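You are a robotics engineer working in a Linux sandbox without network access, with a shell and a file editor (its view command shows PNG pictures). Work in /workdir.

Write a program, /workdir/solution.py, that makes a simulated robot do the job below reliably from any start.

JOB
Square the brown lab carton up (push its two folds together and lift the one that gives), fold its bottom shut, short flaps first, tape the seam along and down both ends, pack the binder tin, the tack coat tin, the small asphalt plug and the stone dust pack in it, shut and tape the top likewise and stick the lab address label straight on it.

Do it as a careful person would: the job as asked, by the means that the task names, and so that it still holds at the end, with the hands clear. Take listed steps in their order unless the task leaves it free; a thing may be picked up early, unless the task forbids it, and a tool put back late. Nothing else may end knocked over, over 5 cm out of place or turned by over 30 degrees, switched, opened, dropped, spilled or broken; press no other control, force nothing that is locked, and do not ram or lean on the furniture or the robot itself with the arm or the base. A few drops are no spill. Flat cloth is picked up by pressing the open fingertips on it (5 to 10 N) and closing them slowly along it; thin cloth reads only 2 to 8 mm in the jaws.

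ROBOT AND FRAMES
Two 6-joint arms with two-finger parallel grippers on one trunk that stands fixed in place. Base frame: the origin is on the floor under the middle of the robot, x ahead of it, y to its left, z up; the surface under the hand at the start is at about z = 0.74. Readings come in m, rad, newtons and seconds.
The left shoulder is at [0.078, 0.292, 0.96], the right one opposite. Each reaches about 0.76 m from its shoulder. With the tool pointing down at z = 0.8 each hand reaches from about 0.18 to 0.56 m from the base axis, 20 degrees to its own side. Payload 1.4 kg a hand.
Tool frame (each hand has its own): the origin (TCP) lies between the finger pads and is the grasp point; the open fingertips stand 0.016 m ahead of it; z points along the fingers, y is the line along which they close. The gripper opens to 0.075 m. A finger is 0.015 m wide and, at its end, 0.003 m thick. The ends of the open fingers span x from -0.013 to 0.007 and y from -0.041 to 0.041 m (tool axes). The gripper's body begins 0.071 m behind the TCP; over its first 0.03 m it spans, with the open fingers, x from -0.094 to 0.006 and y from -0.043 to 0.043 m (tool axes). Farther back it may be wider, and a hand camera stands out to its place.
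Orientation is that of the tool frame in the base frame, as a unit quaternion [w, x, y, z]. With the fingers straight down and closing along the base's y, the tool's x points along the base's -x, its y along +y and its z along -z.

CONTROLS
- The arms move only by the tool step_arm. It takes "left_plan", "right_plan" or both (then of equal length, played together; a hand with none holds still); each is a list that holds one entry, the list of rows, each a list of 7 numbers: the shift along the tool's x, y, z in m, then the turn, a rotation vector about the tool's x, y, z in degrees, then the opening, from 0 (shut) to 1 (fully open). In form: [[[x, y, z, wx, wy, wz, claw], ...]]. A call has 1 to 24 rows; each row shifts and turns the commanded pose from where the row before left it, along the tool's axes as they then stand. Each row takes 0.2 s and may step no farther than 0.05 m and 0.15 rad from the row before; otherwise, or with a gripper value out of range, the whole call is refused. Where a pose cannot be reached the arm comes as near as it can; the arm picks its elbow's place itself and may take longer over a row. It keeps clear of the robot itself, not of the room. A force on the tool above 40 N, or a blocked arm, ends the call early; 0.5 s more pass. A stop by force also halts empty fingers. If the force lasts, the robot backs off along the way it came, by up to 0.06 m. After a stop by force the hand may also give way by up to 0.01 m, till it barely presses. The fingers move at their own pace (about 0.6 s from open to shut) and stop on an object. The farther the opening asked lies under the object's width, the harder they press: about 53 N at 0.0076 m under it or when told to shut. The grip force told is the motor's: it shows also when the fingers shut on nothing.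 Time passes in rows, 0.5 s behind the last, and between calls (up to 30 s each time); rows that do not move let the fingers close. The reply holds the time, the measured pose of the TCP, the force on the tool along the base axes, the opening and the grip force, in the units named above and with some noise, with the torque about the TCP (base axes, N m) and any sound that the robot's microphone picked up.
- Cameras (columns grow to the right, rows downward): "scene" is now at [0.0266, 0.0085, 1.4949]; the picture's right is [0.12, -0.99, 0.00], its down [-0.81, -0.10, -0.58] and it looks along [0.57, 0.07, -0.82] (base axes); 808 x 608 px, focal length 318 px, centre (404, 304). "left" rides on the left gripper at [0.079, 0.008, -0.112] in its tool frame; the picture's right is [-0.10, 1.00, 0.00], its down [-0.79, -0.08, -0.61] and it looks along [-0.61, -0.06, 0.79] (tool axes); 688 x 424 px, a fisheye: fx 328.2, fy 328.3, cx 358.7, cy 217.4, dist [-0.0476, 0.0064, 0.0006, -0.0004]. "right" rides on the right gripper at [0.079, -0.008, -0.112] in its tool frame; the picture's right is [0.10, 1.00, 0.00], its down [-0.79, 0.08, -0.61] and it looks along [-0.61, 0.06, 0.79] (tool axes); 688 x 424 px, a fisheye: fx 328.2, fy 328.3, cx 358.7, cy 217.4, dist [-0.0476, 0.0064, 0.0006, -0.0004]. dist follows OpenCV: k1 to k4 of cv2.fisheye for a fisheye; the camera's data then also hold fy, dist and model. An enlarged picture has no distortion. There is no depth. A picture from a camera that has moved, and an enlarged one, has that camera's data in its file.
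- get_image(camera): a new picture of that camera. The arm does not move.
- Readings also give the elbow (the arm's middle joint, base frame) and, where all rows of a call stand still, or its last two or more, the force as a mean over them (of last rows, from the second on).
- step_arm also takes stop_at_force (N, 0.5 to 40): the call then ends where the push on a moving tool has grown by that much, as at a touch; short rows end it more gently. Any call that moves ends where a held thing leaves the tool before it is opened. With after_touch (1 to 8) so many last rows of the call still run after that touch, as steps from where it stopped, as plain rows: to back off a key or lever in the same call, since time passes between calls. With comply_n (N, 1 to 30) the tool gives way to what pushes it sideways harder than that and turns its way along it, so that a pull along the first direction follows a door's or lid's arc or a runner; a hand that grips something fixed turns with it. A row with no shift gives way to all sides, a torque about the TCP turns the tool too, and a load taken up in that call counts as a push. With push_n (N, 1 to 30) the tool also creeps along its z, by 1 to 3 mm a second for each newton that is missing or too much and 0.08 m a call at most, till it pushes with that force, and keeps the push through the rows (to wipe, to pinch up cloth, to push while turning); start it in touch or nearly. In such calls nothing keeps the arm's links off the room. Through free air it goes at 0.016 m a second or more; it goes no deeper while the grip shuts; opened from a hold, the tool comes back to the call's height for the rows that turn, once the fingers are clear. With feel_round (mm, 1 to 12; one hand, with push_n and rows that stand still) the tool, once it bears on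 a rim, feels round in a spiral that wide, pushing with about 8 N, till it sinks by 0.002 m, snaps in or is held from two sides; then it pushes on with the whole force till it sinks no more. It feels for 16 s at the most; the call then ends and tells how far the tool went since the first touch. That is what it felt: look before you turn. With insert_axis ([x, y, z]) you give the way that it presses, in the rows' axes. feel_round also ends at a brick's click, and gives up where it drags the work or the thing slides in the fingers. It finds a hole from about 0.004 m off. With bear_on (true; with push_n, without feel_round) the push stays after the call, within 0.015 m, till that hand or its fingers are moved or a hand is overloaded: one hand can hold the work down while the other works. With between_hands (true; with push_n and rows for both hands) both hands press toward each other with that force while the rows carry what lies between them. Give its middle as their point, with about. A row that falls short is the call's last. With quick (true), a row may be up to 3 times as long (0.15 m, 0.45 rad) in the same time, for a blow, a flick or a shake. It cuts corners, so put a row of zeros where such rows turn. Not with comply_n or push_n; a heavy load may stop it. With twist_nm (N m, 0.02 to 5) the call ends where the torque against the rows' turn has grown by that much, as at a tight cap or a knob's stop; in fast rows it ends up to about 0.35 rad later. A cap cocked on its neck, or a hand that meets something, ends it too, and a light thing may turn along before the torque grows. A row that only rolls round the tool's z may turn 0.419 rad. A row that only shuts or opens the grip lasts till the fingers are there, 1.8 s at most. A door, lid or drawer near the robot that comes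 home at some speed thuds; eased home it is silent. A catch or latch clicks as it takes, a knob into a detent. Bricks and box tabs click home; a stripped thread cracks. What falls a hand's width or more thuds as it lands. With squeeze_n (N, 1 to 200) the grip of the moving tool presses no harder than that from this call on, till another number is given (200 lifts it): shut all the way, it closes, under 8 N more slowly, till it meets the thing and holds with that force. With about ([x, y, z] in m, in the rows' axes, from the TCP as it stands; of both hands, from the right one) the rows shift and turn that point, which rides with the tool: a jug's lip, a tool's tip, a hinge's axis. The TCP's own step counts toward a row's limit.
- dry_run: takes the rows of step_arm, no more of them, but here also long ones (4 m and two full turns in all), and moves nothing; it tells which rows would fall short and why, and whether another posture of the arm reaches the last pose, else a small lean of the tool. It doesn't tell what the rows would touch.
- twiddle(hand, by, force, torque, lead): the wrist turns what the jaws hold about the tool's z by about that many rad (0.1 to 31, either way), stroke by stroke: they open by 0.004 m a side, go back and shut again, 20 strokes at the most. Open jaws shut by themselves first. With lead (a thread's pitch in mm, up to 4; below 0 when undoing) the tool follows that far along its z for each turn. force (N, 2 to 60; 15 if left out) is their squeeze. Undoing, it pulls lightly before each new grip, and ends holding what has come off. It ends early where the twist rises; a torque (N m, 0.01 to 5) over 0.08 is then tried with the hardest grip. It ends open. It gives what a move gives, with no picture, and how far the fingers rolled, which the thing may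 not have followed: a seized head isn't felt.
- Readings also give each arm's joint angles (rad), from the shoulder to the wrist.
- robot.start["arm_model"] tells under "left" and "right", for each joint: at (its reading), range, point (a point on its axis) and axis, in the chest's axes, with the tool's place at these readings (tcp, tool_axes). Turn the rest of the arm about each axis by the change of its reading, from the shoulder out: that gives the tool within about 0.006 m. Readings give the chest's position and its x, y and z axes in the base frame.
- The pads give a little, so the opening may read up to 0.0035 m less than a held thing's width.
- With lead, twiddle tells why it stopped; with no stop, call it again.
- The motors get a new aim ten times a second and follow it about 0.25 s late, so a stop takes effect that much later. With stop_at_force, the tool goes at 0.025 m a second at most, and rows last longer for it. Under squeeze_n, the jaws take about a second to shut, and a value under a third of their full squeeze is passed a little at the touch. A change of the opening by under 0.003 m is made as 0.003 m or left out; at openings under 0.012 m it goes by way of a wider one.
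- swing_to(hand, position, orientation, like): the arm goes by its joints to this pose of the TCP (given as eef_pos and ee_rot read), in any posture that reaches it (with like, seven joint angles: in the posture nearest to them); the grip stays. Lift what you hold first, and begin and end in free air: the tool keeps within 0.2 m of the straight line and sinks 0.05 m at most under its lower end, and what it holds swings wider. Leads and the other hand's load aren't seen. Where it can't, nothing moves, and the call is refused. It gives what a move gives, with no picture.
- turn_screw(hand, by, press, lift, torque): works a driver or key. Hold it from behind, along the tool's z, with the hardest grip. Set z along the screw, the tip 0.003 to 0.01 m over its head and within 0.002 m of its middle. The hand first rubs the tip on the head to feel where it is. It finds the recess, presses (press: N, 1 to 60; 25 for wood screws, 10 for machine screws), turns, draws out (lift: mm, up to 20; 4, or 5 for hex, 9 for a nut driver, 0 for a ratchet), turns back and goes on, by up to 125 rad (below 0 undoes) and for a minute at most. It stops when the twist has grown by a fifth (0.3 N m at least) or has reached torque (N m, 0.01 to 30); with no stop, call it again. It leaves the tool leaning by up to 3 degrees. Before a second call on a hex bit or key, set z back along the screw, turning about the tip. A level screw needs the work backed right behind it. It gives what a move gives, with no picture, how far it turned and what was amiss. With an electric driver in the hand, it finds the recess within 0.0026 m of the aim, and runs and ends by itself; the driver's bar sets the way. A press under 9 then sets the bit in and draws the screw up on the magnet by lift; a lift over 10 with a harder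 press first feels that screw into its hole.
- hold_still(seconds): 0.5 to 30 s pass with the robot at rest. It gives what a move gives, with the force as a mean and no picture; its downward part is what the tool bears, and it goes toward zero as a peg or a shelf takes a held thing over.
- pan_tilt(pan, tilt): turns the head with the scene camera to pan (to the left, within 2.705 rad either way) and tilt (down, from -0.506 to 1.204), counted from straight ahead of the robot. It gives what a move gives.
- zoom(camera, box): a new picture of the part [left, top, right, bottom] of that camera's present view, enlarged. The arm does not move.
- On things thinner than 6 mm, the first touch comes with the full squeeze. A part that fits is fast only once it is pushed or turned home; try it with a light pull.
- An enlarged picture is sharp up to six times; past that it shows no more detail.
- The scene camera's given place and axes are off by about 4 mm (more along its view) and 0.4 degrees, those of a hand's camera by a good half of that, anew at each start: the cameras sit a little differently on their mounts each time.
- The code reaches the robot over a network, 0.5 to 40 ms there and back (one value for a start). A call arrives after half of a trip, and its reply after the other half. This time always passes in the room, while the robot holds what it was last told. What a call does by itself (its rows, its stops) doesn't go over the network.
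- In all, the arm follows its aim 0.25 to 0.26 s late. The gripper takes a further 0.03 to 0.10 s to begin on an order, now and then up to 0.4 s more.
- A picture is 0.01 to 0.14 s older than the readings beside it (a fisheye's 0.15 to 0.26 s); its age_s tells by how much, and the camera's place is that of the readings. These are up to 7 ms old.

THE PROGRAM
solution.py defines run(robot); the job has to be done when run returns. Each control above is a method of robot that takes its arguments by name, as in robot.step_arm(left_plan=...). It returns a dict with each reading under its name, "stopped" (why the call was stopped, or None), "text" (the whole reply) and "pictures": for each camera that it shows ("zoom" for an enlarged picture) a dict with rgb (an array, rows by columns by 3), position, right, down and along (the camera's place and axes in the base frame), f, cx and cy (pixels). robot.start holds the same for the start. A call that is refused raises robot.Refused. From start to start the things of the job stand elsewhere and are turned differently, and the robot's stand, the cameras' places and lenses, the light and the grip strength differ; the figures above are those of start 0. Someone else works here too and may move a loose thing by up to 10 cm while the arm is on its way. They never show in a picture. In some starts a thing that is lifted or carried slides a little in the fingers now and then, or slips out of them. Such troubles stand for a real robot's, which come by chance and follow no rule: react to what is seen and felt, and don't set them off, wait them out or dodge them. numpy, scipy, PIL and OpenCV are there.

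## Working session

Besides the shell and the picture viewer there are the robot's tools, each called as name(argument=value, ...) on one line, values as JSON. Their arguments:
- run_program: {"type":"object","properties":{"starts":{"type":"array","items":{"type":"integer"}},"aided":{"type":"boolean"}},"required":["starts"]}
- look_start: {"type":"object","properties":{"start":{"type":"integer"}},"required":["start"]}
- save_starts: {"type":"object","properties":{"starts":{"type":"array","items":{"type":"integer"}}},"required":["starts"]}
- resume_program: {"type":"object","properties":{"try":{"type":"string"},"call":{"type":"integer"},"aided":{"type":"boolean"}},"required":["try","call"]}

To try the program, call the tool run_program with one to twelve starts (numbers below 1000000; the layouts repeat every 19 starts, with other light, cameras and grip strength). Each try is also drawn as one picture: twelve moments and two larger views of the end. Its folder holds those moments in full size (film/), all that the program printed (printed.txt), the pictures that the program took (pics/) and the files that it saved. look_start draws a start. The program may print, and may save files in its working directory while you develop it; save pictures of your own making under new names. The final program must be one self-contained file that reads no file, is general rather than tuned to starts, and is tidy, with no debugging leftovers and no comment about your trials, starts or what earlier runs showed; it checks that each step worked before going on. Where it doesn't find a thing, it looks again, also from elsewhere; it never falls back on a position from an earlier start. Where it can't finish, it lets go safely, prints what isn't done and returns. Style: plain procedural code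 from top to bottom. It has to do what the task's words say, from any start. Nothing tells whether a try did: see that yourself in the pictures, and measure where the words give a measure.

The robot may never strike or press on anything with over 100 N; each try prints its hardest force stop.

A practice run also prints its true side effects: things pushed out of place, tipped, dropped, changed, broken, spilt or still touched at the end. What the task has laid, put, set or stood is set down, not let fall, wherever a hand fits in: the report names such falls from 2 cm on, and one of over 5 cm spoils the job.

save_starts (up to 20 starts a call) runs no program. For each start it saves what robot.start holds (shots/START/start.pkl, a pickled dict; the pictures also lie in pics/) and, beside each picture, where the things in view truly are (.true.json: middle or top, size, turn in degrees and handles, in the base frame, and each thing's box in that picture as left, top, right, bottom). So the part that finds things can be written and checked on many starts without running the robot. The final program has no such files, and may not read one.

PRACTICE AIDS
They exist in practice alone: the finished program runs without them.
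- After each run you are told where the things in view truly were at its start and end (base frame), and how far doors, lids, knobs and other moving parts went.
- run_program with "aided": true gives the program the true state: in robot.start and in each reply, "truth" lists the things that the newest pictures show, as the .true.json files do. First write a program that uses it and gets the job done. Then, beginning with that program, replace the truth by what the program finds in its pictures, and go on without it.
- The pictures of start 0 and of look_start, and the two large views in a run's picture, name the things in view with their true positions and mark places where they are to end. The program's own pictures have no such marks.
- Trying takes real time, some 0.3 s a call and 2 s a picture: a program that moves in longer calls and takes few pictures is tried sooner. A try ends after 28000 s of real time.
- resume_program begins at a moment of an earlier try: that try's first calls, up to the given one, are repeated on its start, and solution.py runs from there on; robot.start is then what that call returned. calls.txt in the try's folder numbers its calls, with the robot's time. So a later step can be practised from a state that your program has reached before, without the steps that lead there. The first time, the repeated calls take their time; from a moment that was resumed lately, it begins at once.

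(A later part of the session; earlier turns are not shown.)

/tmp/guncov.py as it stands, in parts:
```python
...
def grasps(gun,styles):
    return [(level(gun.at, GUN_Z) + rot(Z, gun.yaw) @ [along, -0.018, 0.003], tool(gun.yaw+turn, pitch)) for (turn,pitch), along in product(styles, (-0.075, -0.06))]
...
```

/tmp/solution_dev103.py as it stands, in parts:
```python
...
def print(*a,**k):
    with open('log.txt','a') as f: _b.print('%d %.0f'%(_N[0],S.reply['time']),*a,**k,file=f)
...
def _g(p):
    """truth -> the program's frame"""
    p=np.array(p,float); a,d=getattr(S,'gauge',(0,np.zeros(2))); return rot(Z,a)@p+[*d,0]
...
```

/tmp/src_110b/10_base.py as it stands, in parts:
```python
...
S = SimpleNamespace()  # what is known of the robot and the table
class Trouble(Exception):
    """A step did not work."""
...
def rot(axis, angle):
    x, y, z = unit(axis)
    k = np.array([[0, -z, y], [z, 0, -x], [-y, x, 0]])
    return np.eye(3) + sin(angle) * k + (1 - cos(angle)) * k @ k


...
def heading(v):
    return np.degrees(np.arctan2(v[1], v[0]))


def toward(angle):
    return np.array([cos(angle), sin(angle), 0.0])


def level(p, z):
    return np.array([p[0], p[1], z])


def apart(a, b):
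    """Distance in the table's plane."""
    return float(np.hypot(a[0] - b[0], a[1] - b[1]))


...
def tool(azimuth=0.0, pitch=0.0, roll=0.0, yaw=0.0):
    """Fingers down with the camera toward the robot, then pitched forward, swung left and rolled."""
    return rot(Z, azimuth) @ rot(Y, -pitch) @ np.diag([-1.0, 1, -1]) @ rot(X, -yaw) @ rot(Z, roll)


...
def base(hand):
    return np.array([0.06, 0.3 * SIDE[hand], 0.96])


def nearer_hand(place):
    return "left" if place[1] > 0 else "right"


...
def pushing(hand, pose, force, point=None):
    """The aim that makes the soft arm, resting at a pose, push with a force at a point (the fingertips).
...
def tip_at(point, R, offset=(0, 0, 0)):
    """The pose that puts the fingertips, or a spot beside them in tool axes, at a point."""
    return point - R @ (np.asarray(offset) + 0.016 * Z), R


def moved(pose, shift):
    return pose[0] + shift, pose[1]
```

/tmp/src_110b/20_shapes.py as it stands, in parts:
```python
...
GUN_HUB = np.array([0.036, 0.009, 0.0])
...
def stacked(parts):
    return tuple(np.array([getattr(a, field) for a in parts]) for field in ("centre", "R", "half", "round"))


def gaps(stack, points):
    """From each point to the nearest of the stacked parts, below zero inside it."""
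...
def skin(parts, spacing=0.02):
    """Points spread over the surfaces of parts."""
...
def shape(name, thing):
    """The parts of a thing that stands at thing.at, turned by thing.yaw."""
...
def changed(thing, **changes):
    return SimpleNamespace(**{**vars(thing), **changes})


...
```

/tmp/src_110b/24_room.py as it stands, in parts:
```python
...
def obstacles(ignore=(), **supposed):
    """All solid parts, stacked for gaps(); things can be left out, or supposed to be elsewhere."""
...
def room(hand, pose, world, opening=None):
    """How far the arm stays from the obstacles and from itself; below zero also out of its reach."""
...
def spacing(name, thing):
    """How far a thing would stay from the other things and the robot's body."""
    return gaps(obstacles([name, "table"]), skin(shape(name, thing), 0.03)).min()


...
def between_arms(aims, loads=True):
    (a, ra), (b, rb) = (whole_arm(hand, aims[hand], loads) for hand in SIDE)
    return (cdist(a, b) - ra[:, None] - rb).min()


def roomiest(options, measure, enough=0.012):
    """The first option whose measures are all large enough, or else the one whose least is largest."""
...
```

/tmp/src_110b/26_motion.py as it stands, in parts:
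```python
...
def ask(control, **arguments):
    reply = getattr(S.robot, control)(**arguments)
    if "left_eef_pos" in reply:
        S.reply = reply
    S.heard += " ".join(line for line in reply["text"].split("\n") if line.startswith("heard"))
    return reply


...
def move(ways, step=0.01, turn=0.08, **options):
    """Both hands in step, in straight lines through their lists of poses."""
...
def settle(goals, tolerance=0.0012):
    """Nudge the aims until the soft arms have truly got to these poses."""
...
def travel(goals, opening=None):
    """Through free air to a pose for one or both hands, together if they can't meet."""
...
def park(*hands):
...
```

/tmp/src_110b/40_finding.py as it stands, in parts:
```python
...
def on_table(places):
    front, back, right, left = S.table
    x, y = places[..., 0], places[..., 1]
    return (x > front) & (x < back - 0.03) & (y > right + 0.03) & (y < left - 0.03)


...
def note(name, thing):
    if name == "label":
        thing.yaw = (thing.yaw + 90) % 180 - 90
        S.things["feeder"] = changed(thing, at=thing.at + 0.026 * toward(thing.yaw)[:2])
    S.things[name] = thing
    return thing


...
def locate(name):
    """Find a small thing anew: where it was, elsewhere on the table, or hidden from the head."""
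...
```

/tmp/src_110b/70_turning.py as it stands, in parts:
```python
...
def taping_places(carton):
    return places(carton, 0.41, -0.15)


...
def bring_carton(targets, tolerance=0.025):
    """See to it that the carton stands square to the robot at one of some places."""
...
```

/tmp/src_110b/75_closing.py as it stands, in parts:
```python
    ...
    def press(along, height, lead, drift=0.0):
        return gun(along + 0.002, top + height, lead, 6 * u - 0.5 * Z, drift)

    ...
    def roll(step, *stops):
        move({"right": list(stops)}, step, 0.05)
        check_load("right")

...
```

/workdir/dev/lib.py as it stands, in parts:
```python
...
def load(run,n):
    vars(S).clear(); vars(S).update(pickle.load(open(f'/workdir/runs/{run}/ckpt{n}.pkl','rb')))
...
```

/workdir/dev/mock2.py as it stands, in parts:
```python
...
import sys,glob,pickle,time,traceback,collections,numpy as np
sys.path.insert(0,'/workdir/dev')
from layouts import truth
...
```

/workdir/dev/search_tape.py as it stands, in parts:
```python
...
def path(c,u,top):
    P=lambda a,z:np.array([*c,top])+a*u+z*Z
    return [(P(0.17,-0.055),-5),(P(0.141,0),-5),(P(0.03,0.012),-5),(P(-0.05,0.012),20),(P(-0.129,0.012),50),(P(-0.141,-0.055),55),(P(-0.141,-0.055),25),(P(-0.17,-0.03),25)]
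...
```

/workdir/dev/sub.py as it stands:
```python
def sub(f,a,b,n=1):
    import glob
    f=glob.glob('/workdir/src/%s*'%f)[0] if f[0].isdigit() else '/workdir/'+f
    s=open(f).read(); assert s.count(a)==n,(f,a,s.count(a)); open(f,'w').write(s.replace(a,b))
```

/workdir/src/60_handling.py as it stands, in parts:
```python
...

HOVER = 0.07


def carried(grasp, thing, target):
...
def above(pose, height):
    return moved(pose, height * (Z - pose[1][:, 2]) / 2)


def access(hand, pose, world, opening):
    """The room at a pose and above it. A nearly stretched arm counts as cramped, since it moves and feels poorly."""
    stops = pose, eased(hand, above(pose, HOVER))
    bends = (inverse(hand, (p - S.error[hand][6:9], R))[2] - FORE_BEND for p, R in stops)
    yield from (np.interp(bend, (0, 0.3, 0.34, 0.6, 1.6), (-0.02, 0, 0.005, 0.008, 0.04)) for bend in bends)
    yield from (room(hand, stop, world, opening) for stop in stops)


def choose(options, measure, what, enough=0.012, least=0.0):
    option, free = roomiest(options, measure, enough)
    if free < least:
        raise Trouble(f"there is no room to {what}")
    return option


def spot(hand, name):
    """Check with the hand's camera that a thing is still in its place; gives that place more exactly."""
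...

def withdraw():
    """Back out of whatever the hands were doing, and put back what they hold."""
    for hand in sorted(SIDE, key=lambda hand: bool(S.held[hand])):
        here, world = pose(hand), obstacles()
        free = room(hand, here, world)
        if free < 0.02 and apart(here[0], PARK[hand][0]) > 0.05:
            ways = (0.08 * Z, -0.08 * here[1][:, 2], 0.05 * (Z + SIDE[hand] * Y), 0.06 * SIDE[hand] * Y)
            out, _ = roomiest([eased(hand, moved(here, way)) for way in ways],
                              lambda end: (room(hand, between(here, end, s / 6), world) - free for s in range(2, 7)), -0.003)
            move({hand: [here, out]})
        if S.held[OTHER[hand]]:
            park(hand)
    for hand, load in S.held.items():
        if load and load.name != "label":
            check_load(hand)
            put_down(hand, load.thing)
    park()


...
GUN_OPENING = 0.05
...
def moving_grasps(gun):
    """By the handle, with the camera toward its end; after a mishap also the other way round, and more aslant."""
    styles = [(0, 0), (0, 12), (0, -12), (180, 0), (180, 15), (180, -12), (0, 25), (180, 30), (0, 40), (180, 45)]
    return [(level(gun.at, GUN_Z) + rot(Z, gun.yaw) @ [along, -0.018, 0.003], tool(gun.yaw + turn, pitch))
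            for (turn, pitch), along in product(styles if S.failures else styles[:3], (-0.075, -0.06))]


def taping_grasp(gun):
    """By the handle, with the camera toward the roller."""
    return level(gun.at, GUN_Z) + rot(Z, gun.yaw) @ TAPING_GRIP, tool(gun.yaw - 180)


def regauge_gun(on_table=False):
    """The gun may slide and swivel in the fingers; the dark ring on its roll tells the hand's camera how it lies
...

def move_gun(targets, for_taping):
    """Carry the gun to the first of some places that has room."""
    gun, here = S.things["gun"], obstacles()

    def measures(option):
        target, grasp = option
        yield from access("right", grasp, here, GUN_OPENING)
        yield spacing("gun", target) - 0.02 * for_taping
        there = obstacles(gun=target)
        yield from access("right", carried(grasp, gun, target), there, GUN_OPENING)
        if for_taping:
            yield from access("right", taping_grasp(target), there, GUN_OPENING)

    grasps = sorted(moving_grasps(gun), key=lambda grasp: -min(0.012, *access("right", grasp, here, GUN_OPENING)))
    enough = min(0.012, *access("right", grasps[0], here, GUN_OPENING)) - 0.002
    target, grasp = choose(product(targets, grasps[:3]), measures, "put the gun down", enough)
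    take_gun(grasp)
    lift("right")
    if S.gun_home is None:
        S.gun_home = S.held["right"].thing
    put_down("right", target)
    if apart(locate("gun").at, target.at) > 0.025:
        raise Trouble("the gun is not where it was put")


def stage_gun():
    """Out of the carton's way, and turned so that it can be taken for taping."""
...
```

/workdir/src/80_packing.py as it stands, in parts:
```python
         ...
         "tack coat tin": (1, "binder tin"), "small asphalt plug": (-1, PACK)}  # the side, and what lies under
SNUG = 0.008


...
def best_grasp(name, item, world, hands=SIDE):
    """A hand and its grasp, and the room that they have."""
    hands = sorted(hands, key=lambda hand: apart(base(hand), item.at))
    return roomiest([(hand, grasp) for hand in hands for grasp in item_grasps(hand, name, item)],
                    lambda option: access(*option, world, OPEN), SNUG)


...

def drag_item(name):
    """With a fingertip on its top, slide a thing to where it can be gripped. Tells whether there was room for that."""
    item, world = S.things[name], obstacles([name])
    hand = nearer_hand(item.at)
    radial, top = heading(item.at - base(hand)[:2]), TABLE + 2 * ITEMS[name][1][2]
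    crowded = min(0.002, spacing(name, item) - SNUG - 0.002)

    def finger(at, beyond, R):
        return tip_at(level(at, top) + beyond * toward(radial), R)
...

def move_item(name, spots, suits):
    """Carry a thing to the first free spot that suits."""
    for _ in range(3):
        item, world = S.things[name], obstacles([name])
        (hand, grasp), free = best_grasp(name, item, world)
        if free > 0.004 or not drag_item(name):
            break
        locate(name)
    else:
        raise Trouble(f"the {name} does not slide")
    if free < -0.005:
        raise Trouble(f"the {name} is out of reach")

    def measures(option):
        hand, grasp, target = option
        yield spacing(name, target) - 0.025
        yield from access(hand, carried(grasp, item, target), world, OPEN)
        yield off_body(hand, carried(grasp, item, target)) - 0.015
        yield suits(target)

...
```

View /workdir/runs/110_start254/film/11_1209s.png

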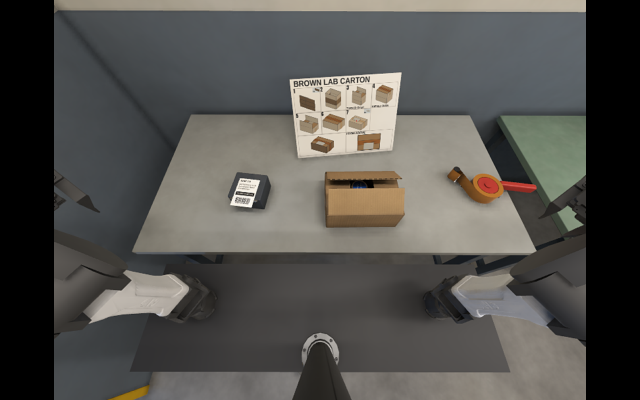

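```bash
cd /workdir; cat > /tmp/edit3.py <<'EOF'
import sys,re; sys.path.insert(0,'/workdir/dev')
from sub import sub
p='/workdir/src/80_packing.py'; s=open(p).read()
a=s.index('def drag_item(name):'); b=s.index('def move_item(')
open(p,'w').write(s[:a]+s[b:])
sub('80','''    for _ in range(3):
        item, world = S.things[name], obstacles([name])
        (hand, grasp), free = best_grasp(name, item, world)
        if free > 0.004 or not drag_item(name):
            break
        locate(name)
    else:
        raise Trouble(f"the {name} does not slide")
    if free < -0.005:
''','''    item = free_up(name, lambda item: best_grasp(name, item, obstacles([name]))[1])
    world = obstacles([name])
    (hand, grasp), free = best_grasp(name, item, world)
    if free < -0.005:
''')
sub('60','''def withdraw():
''','''def drag(name, grasp_room):
    """With a fingertip on its top, slide a thing to where it can be gripped. Tells whether there was room for that."""
    thing, world = S.things[name], obstacles([name])
    hand, force = nearer_hand(thing.at), 12 if name == "gun" else 6
    radial = heading(shape(name, thing)[0].centre - base(hand))
    crowded = min(0.002, spacing(name, thing) - SNUG - 0.002)

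    def finger(thing, beyond, R):
        body = shape(name, thing)[0]
        return tip_at(body.centre + body.half[2] * Z + beyond * toward(radial), R)

    def measures(option):
        way, *style = option
        yield 1 if on_table(shape(name, thing)[0].centre[:2] + way - (0.05, 0.03)) else -1
        for share in (0, 1, 0.25, 0.5, 0.75):
            yield from access(hand, finger(changed(thing, at=thing.at + share * way), *style), world, 0.0)
            yield spacing(name, changed(thing, at=thing.at + share * way)) - crowded
        yield grasp_room(changed(thing, at=thing.at + way))

    ways = [length * toward(radial + 180 + turn)[:2] for length, turn in product((0.06, 0.1, 0.15), (0, 30, -30, 60, -60, 90, -90))]
    slants = [tool(radial, pitch, roll) for pitch, roll in product((32, 38, 20), (90, -90, 110, -110))]  # a flatter tip slips
    (way, *style), free = roomiest(product(ways, (0.006, -0.002, -0.009, -0.015), slants), measures, 0.005)
    if free < 0:
        return False
    travel({hand: above(finger(thing, *style), HOVER)}, 0.0)
    start = finger(spot(hand, name), *style)
    move({hand: [moved(start, 0.012 * Z)]})
    settle({hand: moved(start, 0.012 * Z)}, 0.002)
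    move({hand: [pushing(hand, moved(start, share * level(way, 0)), -force * Z) for share in (0, 0.5, 1.15)]}, 0.005)
    note(name, changed(thing, at=thing.at + way))
    move({hand: [moved(start, level(way, 0.01)), above(moved(start, level(way, 0)), HOVER)]}, 0.015)
    return True


def free_up(name, grasp_room):
    """Slide a thing until a hand has room to grip it, as far as that can be done."""
    for _ in range(3):
        if grasp_room(S.things[name]) > 0.004 or not drag(name, grasp_room):
            return S.things[name]
        locate(name)
    raise Trouble(f"the {name} does not slide")


def withdraw():
''')
sub('60','HOVER = 0.07\n','HOVER = 0.07\nSNUG = 0.008\n')
sub('80','SNUG = 0.008\n','')
sub('60','''def move_gun(targets, for_taping):
    """Carry the gun to the first of some places that has room."""
    gun, here = S.things["gun"], obstacles()

''','''def gun_room(gun, grasps):
    world = obstacles(gun=gun)
    return roomiest(grasps, lambda grasp: access("right", grasp, world, GUN_OPENING))[1]


def move_gun(targets, for_taping):
    """Carry the gun to the first of some places that has room."""
    gun = free_up("gun", lambda gun: gun_room(gun, moving_grasps(gun))) if S.failures else S.things["gun"]
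    here = obstacles()

''')
sub('60','''    grasps = sorted(moving_grasps(gun), key=lambda grasp: -min(0.012, *access("right", grasp, here, GUN_OPENING)))
    enough = min(0.012, *access("right", grasps[0], here, GUN_OPENING)) - 0.002
    target, grasp = choose(product(targets, grasps[:3]), measures, "put the gun down", enough)
''','''    grasps = sorted(moving_grasps(gun), key=lambda grasp: -min(0.012, gun_room(gun, [grasp])))
    enough = min(0.012, gun_room(gun, grasps[:1])) - 0.002
    target, grasp = choose(product(targets, grasps if S.failures else grasps[:3]), measures, "put the gun down", enough)
''')
sub('75','''    locate("gun")
    bring_carton(taping_places, 0.014)
''','''    gun = locate("gun")
    if S.failures and gun_room(gun, [taping_grasp(gun)]) < 0.005:  # it has fallen or been moved
        stage_gun()
    bring_carton(taping_places, 0.014)
''')
EOF
python3 /tmp/edit3.py; sed -i 's/drag_item/drag/g' dev/mock2.py; grep -n "SNUG" src/*.py | cut -c1-100
```

```text
src/60_handling.py:4:SNUG = 0.008
src/60_handling.py:112:    crowded = min(0.002, spacing(name, thing) - SNUG - 0.002)
src/80_packing.py:27:                    lambda option: access(*option, world, OPEN), SNUG)
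src/80_packing.py:40:    return roomiest(item_grasps("right", name, item, [0]), measures, 2 * SNUG)
src/80_packing.py:101:                                 measures, f"put the {name} down", SNUG)
```

```bash
cd /workdir; cat > /tmp/edit4.py <<'EOF'
import sys,re; sys.path.insert(0,'/workdir/dev')
from sub import sub
sub('75','''    gun = locate("gun")
    if S.failures and gun_room(gun, [taping_grasp(gun)]) < 0.005:  # it has fallen or been moved
        stage_gun()
''','''    locate("gun")
    if S.failures and not gun_lies_ready():
        stage_gun()
''')
sub('75','''def hold_long_flaps():
''','''def gun_lies_ready():
    """Whether it can be taken for taping and leaves room round the carton."""
    gun, carton = S.things["gun"], taping_places(S.things["carton"])[0]
    return gun_room(gun, [taping_grasp(gun)]) > 0.005 and gaps(stacked(shape("carton", carton)), skin(shape("gun", gun))).min() > 0.12


def hold_long_flaps():
''')
sub('75','''    regauge_gun()
    roll(0.004, gun(-0.152, top - 0.043, lead, drift=0.006))
''','''    regauge_gun()
    drop, _ = roomiest(range(drop, lead - 70, 3), lambda drop: [  # the gun may have swivelled since
        room("right", gun(-0.165, top - 0.08, lead - drop), obstacles(["carton"])),
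        between_arms({"left": S.aim["left"], "right": press(0.004 - wall, -0.076, lead - drop)}, loads=False)], 0.015)
    roll(0.004, gun(-0.152, top - 0.043, lead, drift=0.006))
''')
EOF
python3 /tmp/edit4.py; cat > /tmp/guncov3.py <<'EOF'
exec(open('/workdir/dev/lib.py').read())
import time
run=sys.argv[1]
for r in ['103_start218','103_start219','103_start222','103_start223','103_start224','103_start225','103_start227','103_start230','103_start231','103_start232','103_start236']:
    load(r,12); a=gun_lies_ready(); load(r,19); print(a,gun_lies_ready(),end=' | ')
print()
load(run,12); S.things['carton']=taping_places(S.things['carton'])[0]; S.failures=1
rng=np.random.default_rng(int(sys.argv[2]))
front, _, right, _ = S.table
class Done(Exception): pass
def travel(*a,**k): pass
def move(*a,**k): pass
def settle(*a,**k): pass
def spot(h,n): return S.things[n]
def locate(n): return S.things[n]
def take_gun(g): raise Done
_d=drag; log=[]
def drag(n,f): r=_d(n,f); log.append(r); return r
n=0; t0=time.time(); ok=0
while n<60:
    g=SimpleNamespace(at=np.array([rng.uniform(.22,.56),rng.uniform(-.7,-.3)]),yaw=rng.uniform(-180,180))
    if n==0: g=SimpleNamespace(at=np.array([0.478,-0.671]),yaw=82)
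    hub=g.at+(rot(Z,g.yaw)@GUN_HUB)[:2]
    if n and (spacing('gun',g)<0.003 or hub[0]<front+0.03 or hub[1]<right+0.03): continue
    S.things['gun']=g; n+=1; log.clear(); t=time.time()
    if gun_lies_ready(): ok+=1; continue
    try: stage_gun()
    except Done: ok+=1; m='ok'
    except Trouble as e: m=str(e)
    if log or m!='ok': print(g.at.round(2),round(g.yaw),log,m,S.things['gun'].at.round(2),'%.1fs'%(time.time()-t))
print(run,ok,n,time.time()-t0)
EOF
for r in 103_start232 103_start230; do timeout 500 python3 /tmp/guncov3.py $r 1 > /tmp/gc_$r.txt 2>&1 & done; wait; tail -n 30 /tmp/gc_103_start232.txt /tmp/gc_103_start230.txt
```

```text
==> /tmp/gc_103_start232.txt <==
True True | True True | True True | True True | True True | True True | True True | True True | True True | True True | True True | 
[ 0.48 -0.67] 82 [True] ok [ 0.43 -0.63] 0.1s
[ 0.46 -0.37] -79 [True] ok [ 0.44 -0.46] 2.7s
[ 0.5  -0.67] 117 [True] ok [ 0.46 -0.64] 0.1s
[ 0.51 -0.65] 84 [True] ok [ 0.46 -0.62] 0.1s
[ 0.56 -0.6 ] 126 [True] ok [ 0.51 -0.57] 0.1s
[ 0.32 -0.39] -90 [True] ok [ 0.26 -0.36] 0.1s
103_start232 60 60 4.682358264923096

==> /tmp/gc_103_start230.txt <==
True True | True True | True True | True True | True True | True True | True True | True True | True True | True True | True True | 
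[ 0.48 -0.67] 82 [True] ok [ 0.49 -0.57] 0.1s
[ 0.46 -0.37] -79 [True] ok [ 0.44 -0.46] 2.7s
[ 0.32 -0.39] -90 [True] ok [ 0.26 -0.36] 0.1s
103_start230 60 60 4.633676767349243
```

```bash
cd /workdir; cat dev/build.sh; cat /tmp/tiptest.py | head -40; cat dev/mockall.sh
```

```text
#!/bin/bash
# build.sh        -> self-contained solution.py
# build.sh dev X  -> the same with dev/harness.py appended (X = python lines to add)
cd /workdir; cat src/[0-9]*.py > solution.py
if [ "$1" = dev ]; then { echo; echo "$2"; cat dev/harness.py; } >> solution.py; fi
python3 -m py_compile solution.py && wc -l solution.py
def _plan(name):
    item=S.things[name]; world=obstacles([name]); hand=nearer_hand(item.at)
    grasp,free=roomiest(list(item_grasps(hand,name,item,[55,50,60]))[:9],lambda g:access(hand,g,world,OPEN),0.008)
    if free<0.002: return None
    axis=grasp[1].T@Z; mid=grasp[1].T@(level(item.at,TABLE+0.018)-grasp[0]); p0=np.degrees(np.arccos(-axis[2]))
    opts=[]
    for reach,az,off in product((0.3,0.35,0.4,0.25),range(-70,71,5),(0,30,-30,60,-60)):
        at=(base(hand)+reach*toward(az))[:2]; R=tool(az+off,p0-70)
        if all(on_table(at+np.array([[-0.09,-0.1],[0.1,0.1]]))): opts.append((at,(level(at,TABLE+0.032)-R@mid,R)))
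    w=obstacles([name,'table'])
    def m(o):
        yield spacing(name,SimpleNamespace(at=o[0],yaw=0))-0.04
        yield room(hand,o[1],w,OPEN)
    o,free=roomiest(opts,m,0.03)
    return (hand,grasp,*o) if free>0 else None
def tip_it(k):
    S.done=getattr(S,'done',[])[:k]
    name=next((n for n in list(ITEMS)[::-1 if k!=1 else 1] if n not in S.done and (n!=PACK or k==2) and _plan(n)),None)
    S.done.append(name)
    if not name: return
    locate(name); hand,grasp,at,goal=_plan(name)
    take_item(hand,name,grasp)
    print('tipping',name,hand,at)
    travel({hand:eased(hand,moved(goal,0.05*Z))}); move({hand:[goal]},0.006)
    grip(hand,OPEN); S.held[hand]=None; wait(1); S.things[name]=SimpleNamespace(at=at,yaw=0.0)
    shift(hand,0.07*Z); park(); wait(3); ask('get_image',camera='scene'); print('  now',_TRUTH[name])
def move_it(k):
    name=S.done[k]
    if not name: return
    locate(name); print('  now',_TRUTH[name])
    spots=product(np.arange(0.3,0.66,0.05),np.r_[-0.55:0.56:0.06])
    move_item(name,sorted(spots,key=lambda s:abs(apart(s,S.things[name].at)-0.3)),lambda t:1.0)
    park(); ask('get_image',camera='scene'); print('  now',_TRUTH[name])
ONLY=[0,1,2]+[(f'{f} {k}',f,k) for k in (0,1,2) for f in ('tip_it','move_it')]
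TRACE=('stand_up',)
#!/bin/bash
cd /workdir
(python3 dev/mock2.py $@ 0 1 2 3 4 5 6 7 8 > /tmp/m1.txt 2>&1 & python3 dev/mock2.py $@ 9 10 11 12 13 14 15 16 17 18 > /tmp/m2.txt 2>&1; wait); cat /tmp/m1.txt /tmp/m2.txt | grep -v '^  *File\|^     \|^$' | cut -c1-330
```

```bash
cd /workdir; cat > /tmp/guntest.py <<'EOF'
def _show(tag):
    park(); ask('get_image',camera='scene'); t=_TRUTH['red tape gun']; print('  ',tag,'gun truly',_g(t['centre']),t['yaw'],t['tilt'],'believed',S.things['gun'].at,round(S.things['gun'].yaw))
def misplace(k):
    S.failures=1; locate('gun')
    rel=(170,-100,130)[k]
    ts=[SimpleNamespace(at=(base('right')+reach*toward(az))[:2],yaw=az+rel) for reach,az in product((0.47,0.44,0.4),range(-40,10,5))]
    ts=[t for t in ts if on_table(t.at+(rot(Z,t.yaw)@GUN_HUB)[:2]-(0.05,0.04)) and spacing('gun',t)>0.03]
    try: move_gun(ts,False)
    except Trouble as e: print('  misplace',e); withdraw()
    _show('misplaced')
def dragtest(k):
    S.failures=1; g=locate('gun'); at=g.at.copy()
    print('  drag',drag('gun',lambda t:0.01 if apart(t.at,at)>(0.05,0.09,0.05)[k] else 0.001)); _show('dragged')
def restage(k):
    S.failures=max(1,S.failures); stage_gun(); _show('staged'); print('  ready',gun_lies_ready())
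ONLY=[0,1,2,3,4,5,6,7,8]+[(f'{f} {k}',f,k) for k in (0,1) for f in ('misplace','dragtest','restage')]
TRACE=('drag',)
EOF
dev/build.sh dev "$(cat /tmp/guntest.py)"; (dev/mockall.sh -q > /tmp/mockall.txt 2>&1 &)
```

```text
2580 solution.py
```

run_program(starts=[249,254,237], aided=true)

```text
start 249: the program ran to its end; ended at 443 s after 332 calls; force stops 0; side effects: none; picture: runs/111_start249/film.png
truly, at the start (base frame, m): binder tin middle [0.487, 0.138, 0.758], turned 17.0 degrees; brown lab carton inside top [0.265, 0.185, 0.828], turned -90.0 degrees; tack coat tin middle [0.569, -0.209, 0.758], turned -170.0 degrees; small asphalt plug middle [0.502, 0.033, 0.759], turned -97.0 degrees; stone dust pack middle [0.525, 0.234, 0.757], turned -141.0 degrees; lab address label middle [0.305, 0.43, 0.815], turned -90.0 degrees; brown lab carton left wall middle [0.31, 0.225, 0.749], turned to 2.0 degrees (shut 90.0, open 0.0); label feeder middle [0.331, 0.43, 0.777], turned -90.0 degrees; brown lab carton left bottom flap middle [0.22, 0.225, 0.749], turned to 0.0 degrees (shut 90.0, open 0.0); brown lab carton left top flap middle [0.4, 0.225, 0.749], turned to 0.0 degrees (shut 90.0, open 0.0); red tape gun middle [0.316, -0.221, 0.769], turned 10.0 degrees; brown lab carton front bottom flap middle [0.216, 0.185, 0.742], turned to 0.0 degrees (shut 90.0, open 0.0); brown lab carton front top flap middle [0.404, 0.185, 0.742], turned to 0.0 degrees (shut 90.0, open 0.0); brown lab carton back wall middle [0.31, 0.015, 0.752], turned to 178.0 degrees (shut 90.0, open 0.0); brown lab carton back bottom flap middle [0.216, 0.015, 0.752], turned to 0.0 degrees (shut 90.0, open 0.0); brown lab carton back top flap middle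 [0.404, 0.015, 0.752], turned to 0.0 degrees (shut 90.0, open 0.0)
truly, at the end (base frame, m): brown lab carton middle [0.324, -0.026, 0.742], turned -91.0 degrees; binder tin middle [0.487, 0.138, 0.758], turned 17.0 degrees; brown lab carton inside top [0.279, -0.026, 0.828], turned -91.0 degrees; tack coat tin middle [0.566, -0.369, 0.758], turned 172.0 degrees; small asphalt plug middle [0.516, 0.34, 0.759], turned -59.0 degrees; stone dust pack middle [0.525, 0.234, 0.757], turned -141.0 degrees; lab address label middle [0.305, 0.43, 0.815], turned -90.0 degrees; red tape gun middle [0.247, -0.539, 0.769], turned 48.0 degrees; label feeder middle [0.331, 0.43, 0.777], turned -90.0 degrees; brown lab carton right bottom flap middle [0.232, -0.235, 0.745], turned to 0.0 degrees (shut 90.0, open 0.0); brown lab carton right wall middle [0.322, -0.237, 0.745], turned to 2.0 degrees (shut 90.0, open 0.0); brown lab carton back bottom flap middle [0.228, -0.195, 0.752], turned to 0.0 degrees (shut 90.0, open 0.0)
truly, parts that move: brown lab carton left wall turns from 90 (shut) to 0 (open) degrees: 2 at the start, 2 to 2 on the way, 2 at the end; brown lab carton left bottom flap turns from 90 (shut) to 0 (open) degrees: 0 at the start, 0 to 0 on the way, 0 at the end; brown lab carton left top flap turns from 90 (shut) to 0 (open) degrees: 0 at the start, 0 to 0 on the way, 0 at the end; brown lab carton front bottom flap turns from 90 (shut) to 0 (open) degrees: 0 at the start, 0 to 0.1 on the way, 0.1 at the end; brown lab carton front top flap turns from 90 (shut) to 0 (open) degrees: 0 at the start, 0 to 0.1 on the way, 0.1 at the end; brown lab carton back wall turns from 90 (shut) to 0 (open) degrees: 178 at the start, 178 to 178 on the way, 178 at the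 end; brown lab carton back bottom flap turns from 90 (shut) to 0 (open) degrees: 0 at the start, 0 to 0 on the way, 0 at the end; brown lab carton back top flap turns from 90 (shut) to 0 (open) degrees: 0 at the start, 0 to 0 on the way, 0 at the end
FAILED dragtest 1

start 254: the program ran to its end; ended at 312 s after 247 calls; force stops 0; side effects: none; picture: runs/111_start254/film.png
truly, at the start (base frame, m): brown lab carton middle [0.359, 0.018, 0.742], turned -74.0 degrees; binder tin middle [0.655, 0.188, 0.758], turned -65.0 degrees; brown lab carton inside top [0.316, 0.006, 0.828], turned -74.0 degrees; tack coat tin middle [0.535, -0.553, 0.758], turned 60.0 degrees; small asphalt plug middle [0.681, -0.452, 0.759], turned 163.0 degrees; stone dust pack middle [0.707, 0.271, 0.757], turned 6.0 degrees; lab address label middle [0.426, 0.268, 0.815], turned -97.0 degrees; red tape gun middle [0.426, -0.363, 0.769], turned 9.0 degrees; label feeder middle [0.451, 0.265, 0.777], turned -97.0 degrees; brown lab carton right bottom flap middle [0.33, -0.209, 0.745], turned to -0.0 degrees (shut 90.0, open 0.0); brown lab carton back bottom flap middle [0.315, -0.171, 0.752], turned to 0.0 degrees (shut 90.0, open 0.0); brown lab carton right wall middle [0.417, -0.184, 0.745], turned to 2.0 degrees (shut 90.0, open 0.0); brown lab carton back wall middle [0.406, -0.146, 0.752], turned to 178.0 degrees (shut 90.0, open 0.0)
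truly, at the end (base frame, m): binder tin middle [0.655, 0.188, 0.758], turned -65.0 degrees; brown lab carton inside top [0.293, -0.086, 0.828], turned -90.0 degrees; tack coat tin middle [0.535, -0.553, 0.758], turned 60.0 degrees; small asphalt plug middle [0.681, -0.452, 0.759], turned 163.0 degrees; stone dust pack middle [0.707, 0.271, 0.757], turned 6.0 degrees; lab address label middle [0.426, 0.268, 0.815], turned -97.0 degrees; red tape gun middle [0.287, -0.658, 0.769], turned 36.0 degrees; brown lab carton right bottom flap middle [0.248, -0.296, 0.745], turned to 0.0 degrees (shut 90.0, open 0.0); brown lab carton back bottom flap middle [0.244, -0.256, 0.752], turned to 0.0 degrees (shut 90.0, open 0.0); brown lab carton right wall middle [0.338, -0.296, 0.745], turned to 2.0 degrees (shut 90.0, open 0.0); brown lab carton back wall middle [0.338, -0.256, 0.752], turned to 178.0 degrees (shut 90.0, open 0.0)
truly, parts that move: brown lab carton right bottom flap turns from 90 (shut) to 0 (open) degrees: -0 at the start, -0 to -0 on the way, 0 at the end; brown lab carton back bottom flap turns from 90 (shut) to 0 (open) degrees: 0 at the start, 0 to 0 on the way, 0 at the end; brown lab carton right wall turns from 90 (shut) to 0 (open) degrees: 2 at the start, 2 to 2 on the way, 2 at the end; brown lab carton back wall turns from 90 (shut) to 0 (open) degrees: 178 at the start, 178 to 178 on the way, 178 at the end; brown lab carton left top flap turns from 90 (shut) to 0 (open) degrees: 0 at the start, 0 to 0 on the way, 0 at the end; brown lab carton front top flap turns from 90 (shut) to 0 (open) degrees: 0 at the start, 0 to 0 on the way, 0 at the end; brown lab carton left wall turns from 90 (shut) to 0 (open) degrees: 2 at the start, 2 to 2 on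 the way, 2 at the end; brown lab carton back top flap turns from 90 (shut) to 0 (open) degrees: 0 at the start, 0 to 0 on the way, 0 at the end

start 237: the program ran to its end; ended at 321 s after 257 calls; force stops 0; side effects: none; picture: runs/111_start237/film.png
truly, at the start (base frame, m): binder tin middle [0.692, 0.063, 0.758], turned -178.0 degrees; brown lab carton inside top [0.415, 0.135, 0.828], turned -90.0 degrees; tack coat tin middle [0.658, -0.103, 0.758], turned 163.0 degrees; small asphalt plug middle [0.718, -0.337, 0.759], turned -10.0 degrees; stone dust pack middle [0.635, 0.306, 0.757], turned -151.0 degrees; lab address label middle [0.455, 0.38, 0.815], turned -90.0 degrees; brown lab carton left bottom flap middle [0.37, 0.175, 0.749], turned to 0.0 degrees (shut 90.0, open 0.0); brown lab carton front bottom flap middle [0.366, 0.135, 0.742], turned to 0.0 degrees (shut 90.0, open 0.0); brown lab carton left wall middle [0.46, 0.175, 0.749], turned to 2.0 degrees (shut 90.0, open 0.0); label feeder middle [0.481, 0.38, 0.777], turned -90.0 degrees; red tape gun middle [0.466, -0.271, 0.769], turned 10.0 degrees; brown lab carton left top flap middle [0.55, 0.175, 0.749], turned to 0.0 degrees (shut 90.0, open 0.0); brown lab carton front top flap middle [0.554, 0.135, 0.742], turned to 0.0 degrees (shut 90.0, open 0.0); brown lab carton back bottom flap middle [0.366, -0.035, 0.752], turned to 0.0 degrees (shut 90.0, open 0.0); brown lab carton back wall middle [0.46, -0.035, 0.752], turned to 178.0 degrees (shut 90.0, open 0.0); brown lab carton right bottom flap middle [0.37, -0.075, 0.745], turned to -0.0 degrees (shut 90.0, open 0.0)
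truly, at the end (base frame, m): binder tin middle [0.692, 0.063, 0.758], turned -178.0 degrees; brown lab carton inside top [0.34, -0.007, 0.828], turned -90.0 degrees; tack coat tin middle [0.658, -0.103, 0.758], turned 163.0 degrees; small asphalt plug middle [0.718, -0.337, 0.759], turned -10.0 degrees; stone dust pack middle [0.635, 0.306, 0.757], turned -151.0 degrees; lab address label middle [0.455, 0.38, 0.815], turned -90.0 degrees; red tape gun middle [0.382, -0.585, 0.769], turned 37.0 degrees; label feeder middle [0.481, 0.38, 0.777], turned -90.0 degrees; brown lab carton right bottom flap middle [0.294, -0.217, 0.745], turned to -0.0 degrees (shut 90.0, open 0.0)
truly, parts that move: brown lab carton left bottom flap turns from 90 (shut) to 0 (open) degrees: 0 at the start, 0 to 0 on the way, 0 at the end; brown lab carton front bottom flap turns from 90 (shut) to 0 (open) degrees: 0 at the start, 0 to 0.1 on the way, 0.1 at the end; brown lab carton left wall turns from 90 (shut) to 0 (open) degrees: 2 at the start, 2 to 2 on the way, 2 at the end; brown lab carton left top flap turns from 90 (shut) to 0 (open) degrees: 0 at the start, 0 to 0 on the way, 0 at the end; brown lab carton front top flap turns from 90 (shut) to 0 (open) degrees: 0 at the start, 0 to 0 on the way, 0 at the end; brown lab carton back bottom flap turns from 90 (shut) to 0 (open) degrees: 0 at the start, 0 to 0 on the way, 0 at the end; brown lab carton back wall turns from 90 (shut) to 0 (open) degrees: 178 at the start, 178 to 178 on the way, 178 at the end; brown lab carton right bottom flap turns from 90 (shut) to 0 (open) degrees: -0 at the start, -0 to -0 on the way, -0 at the end
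```

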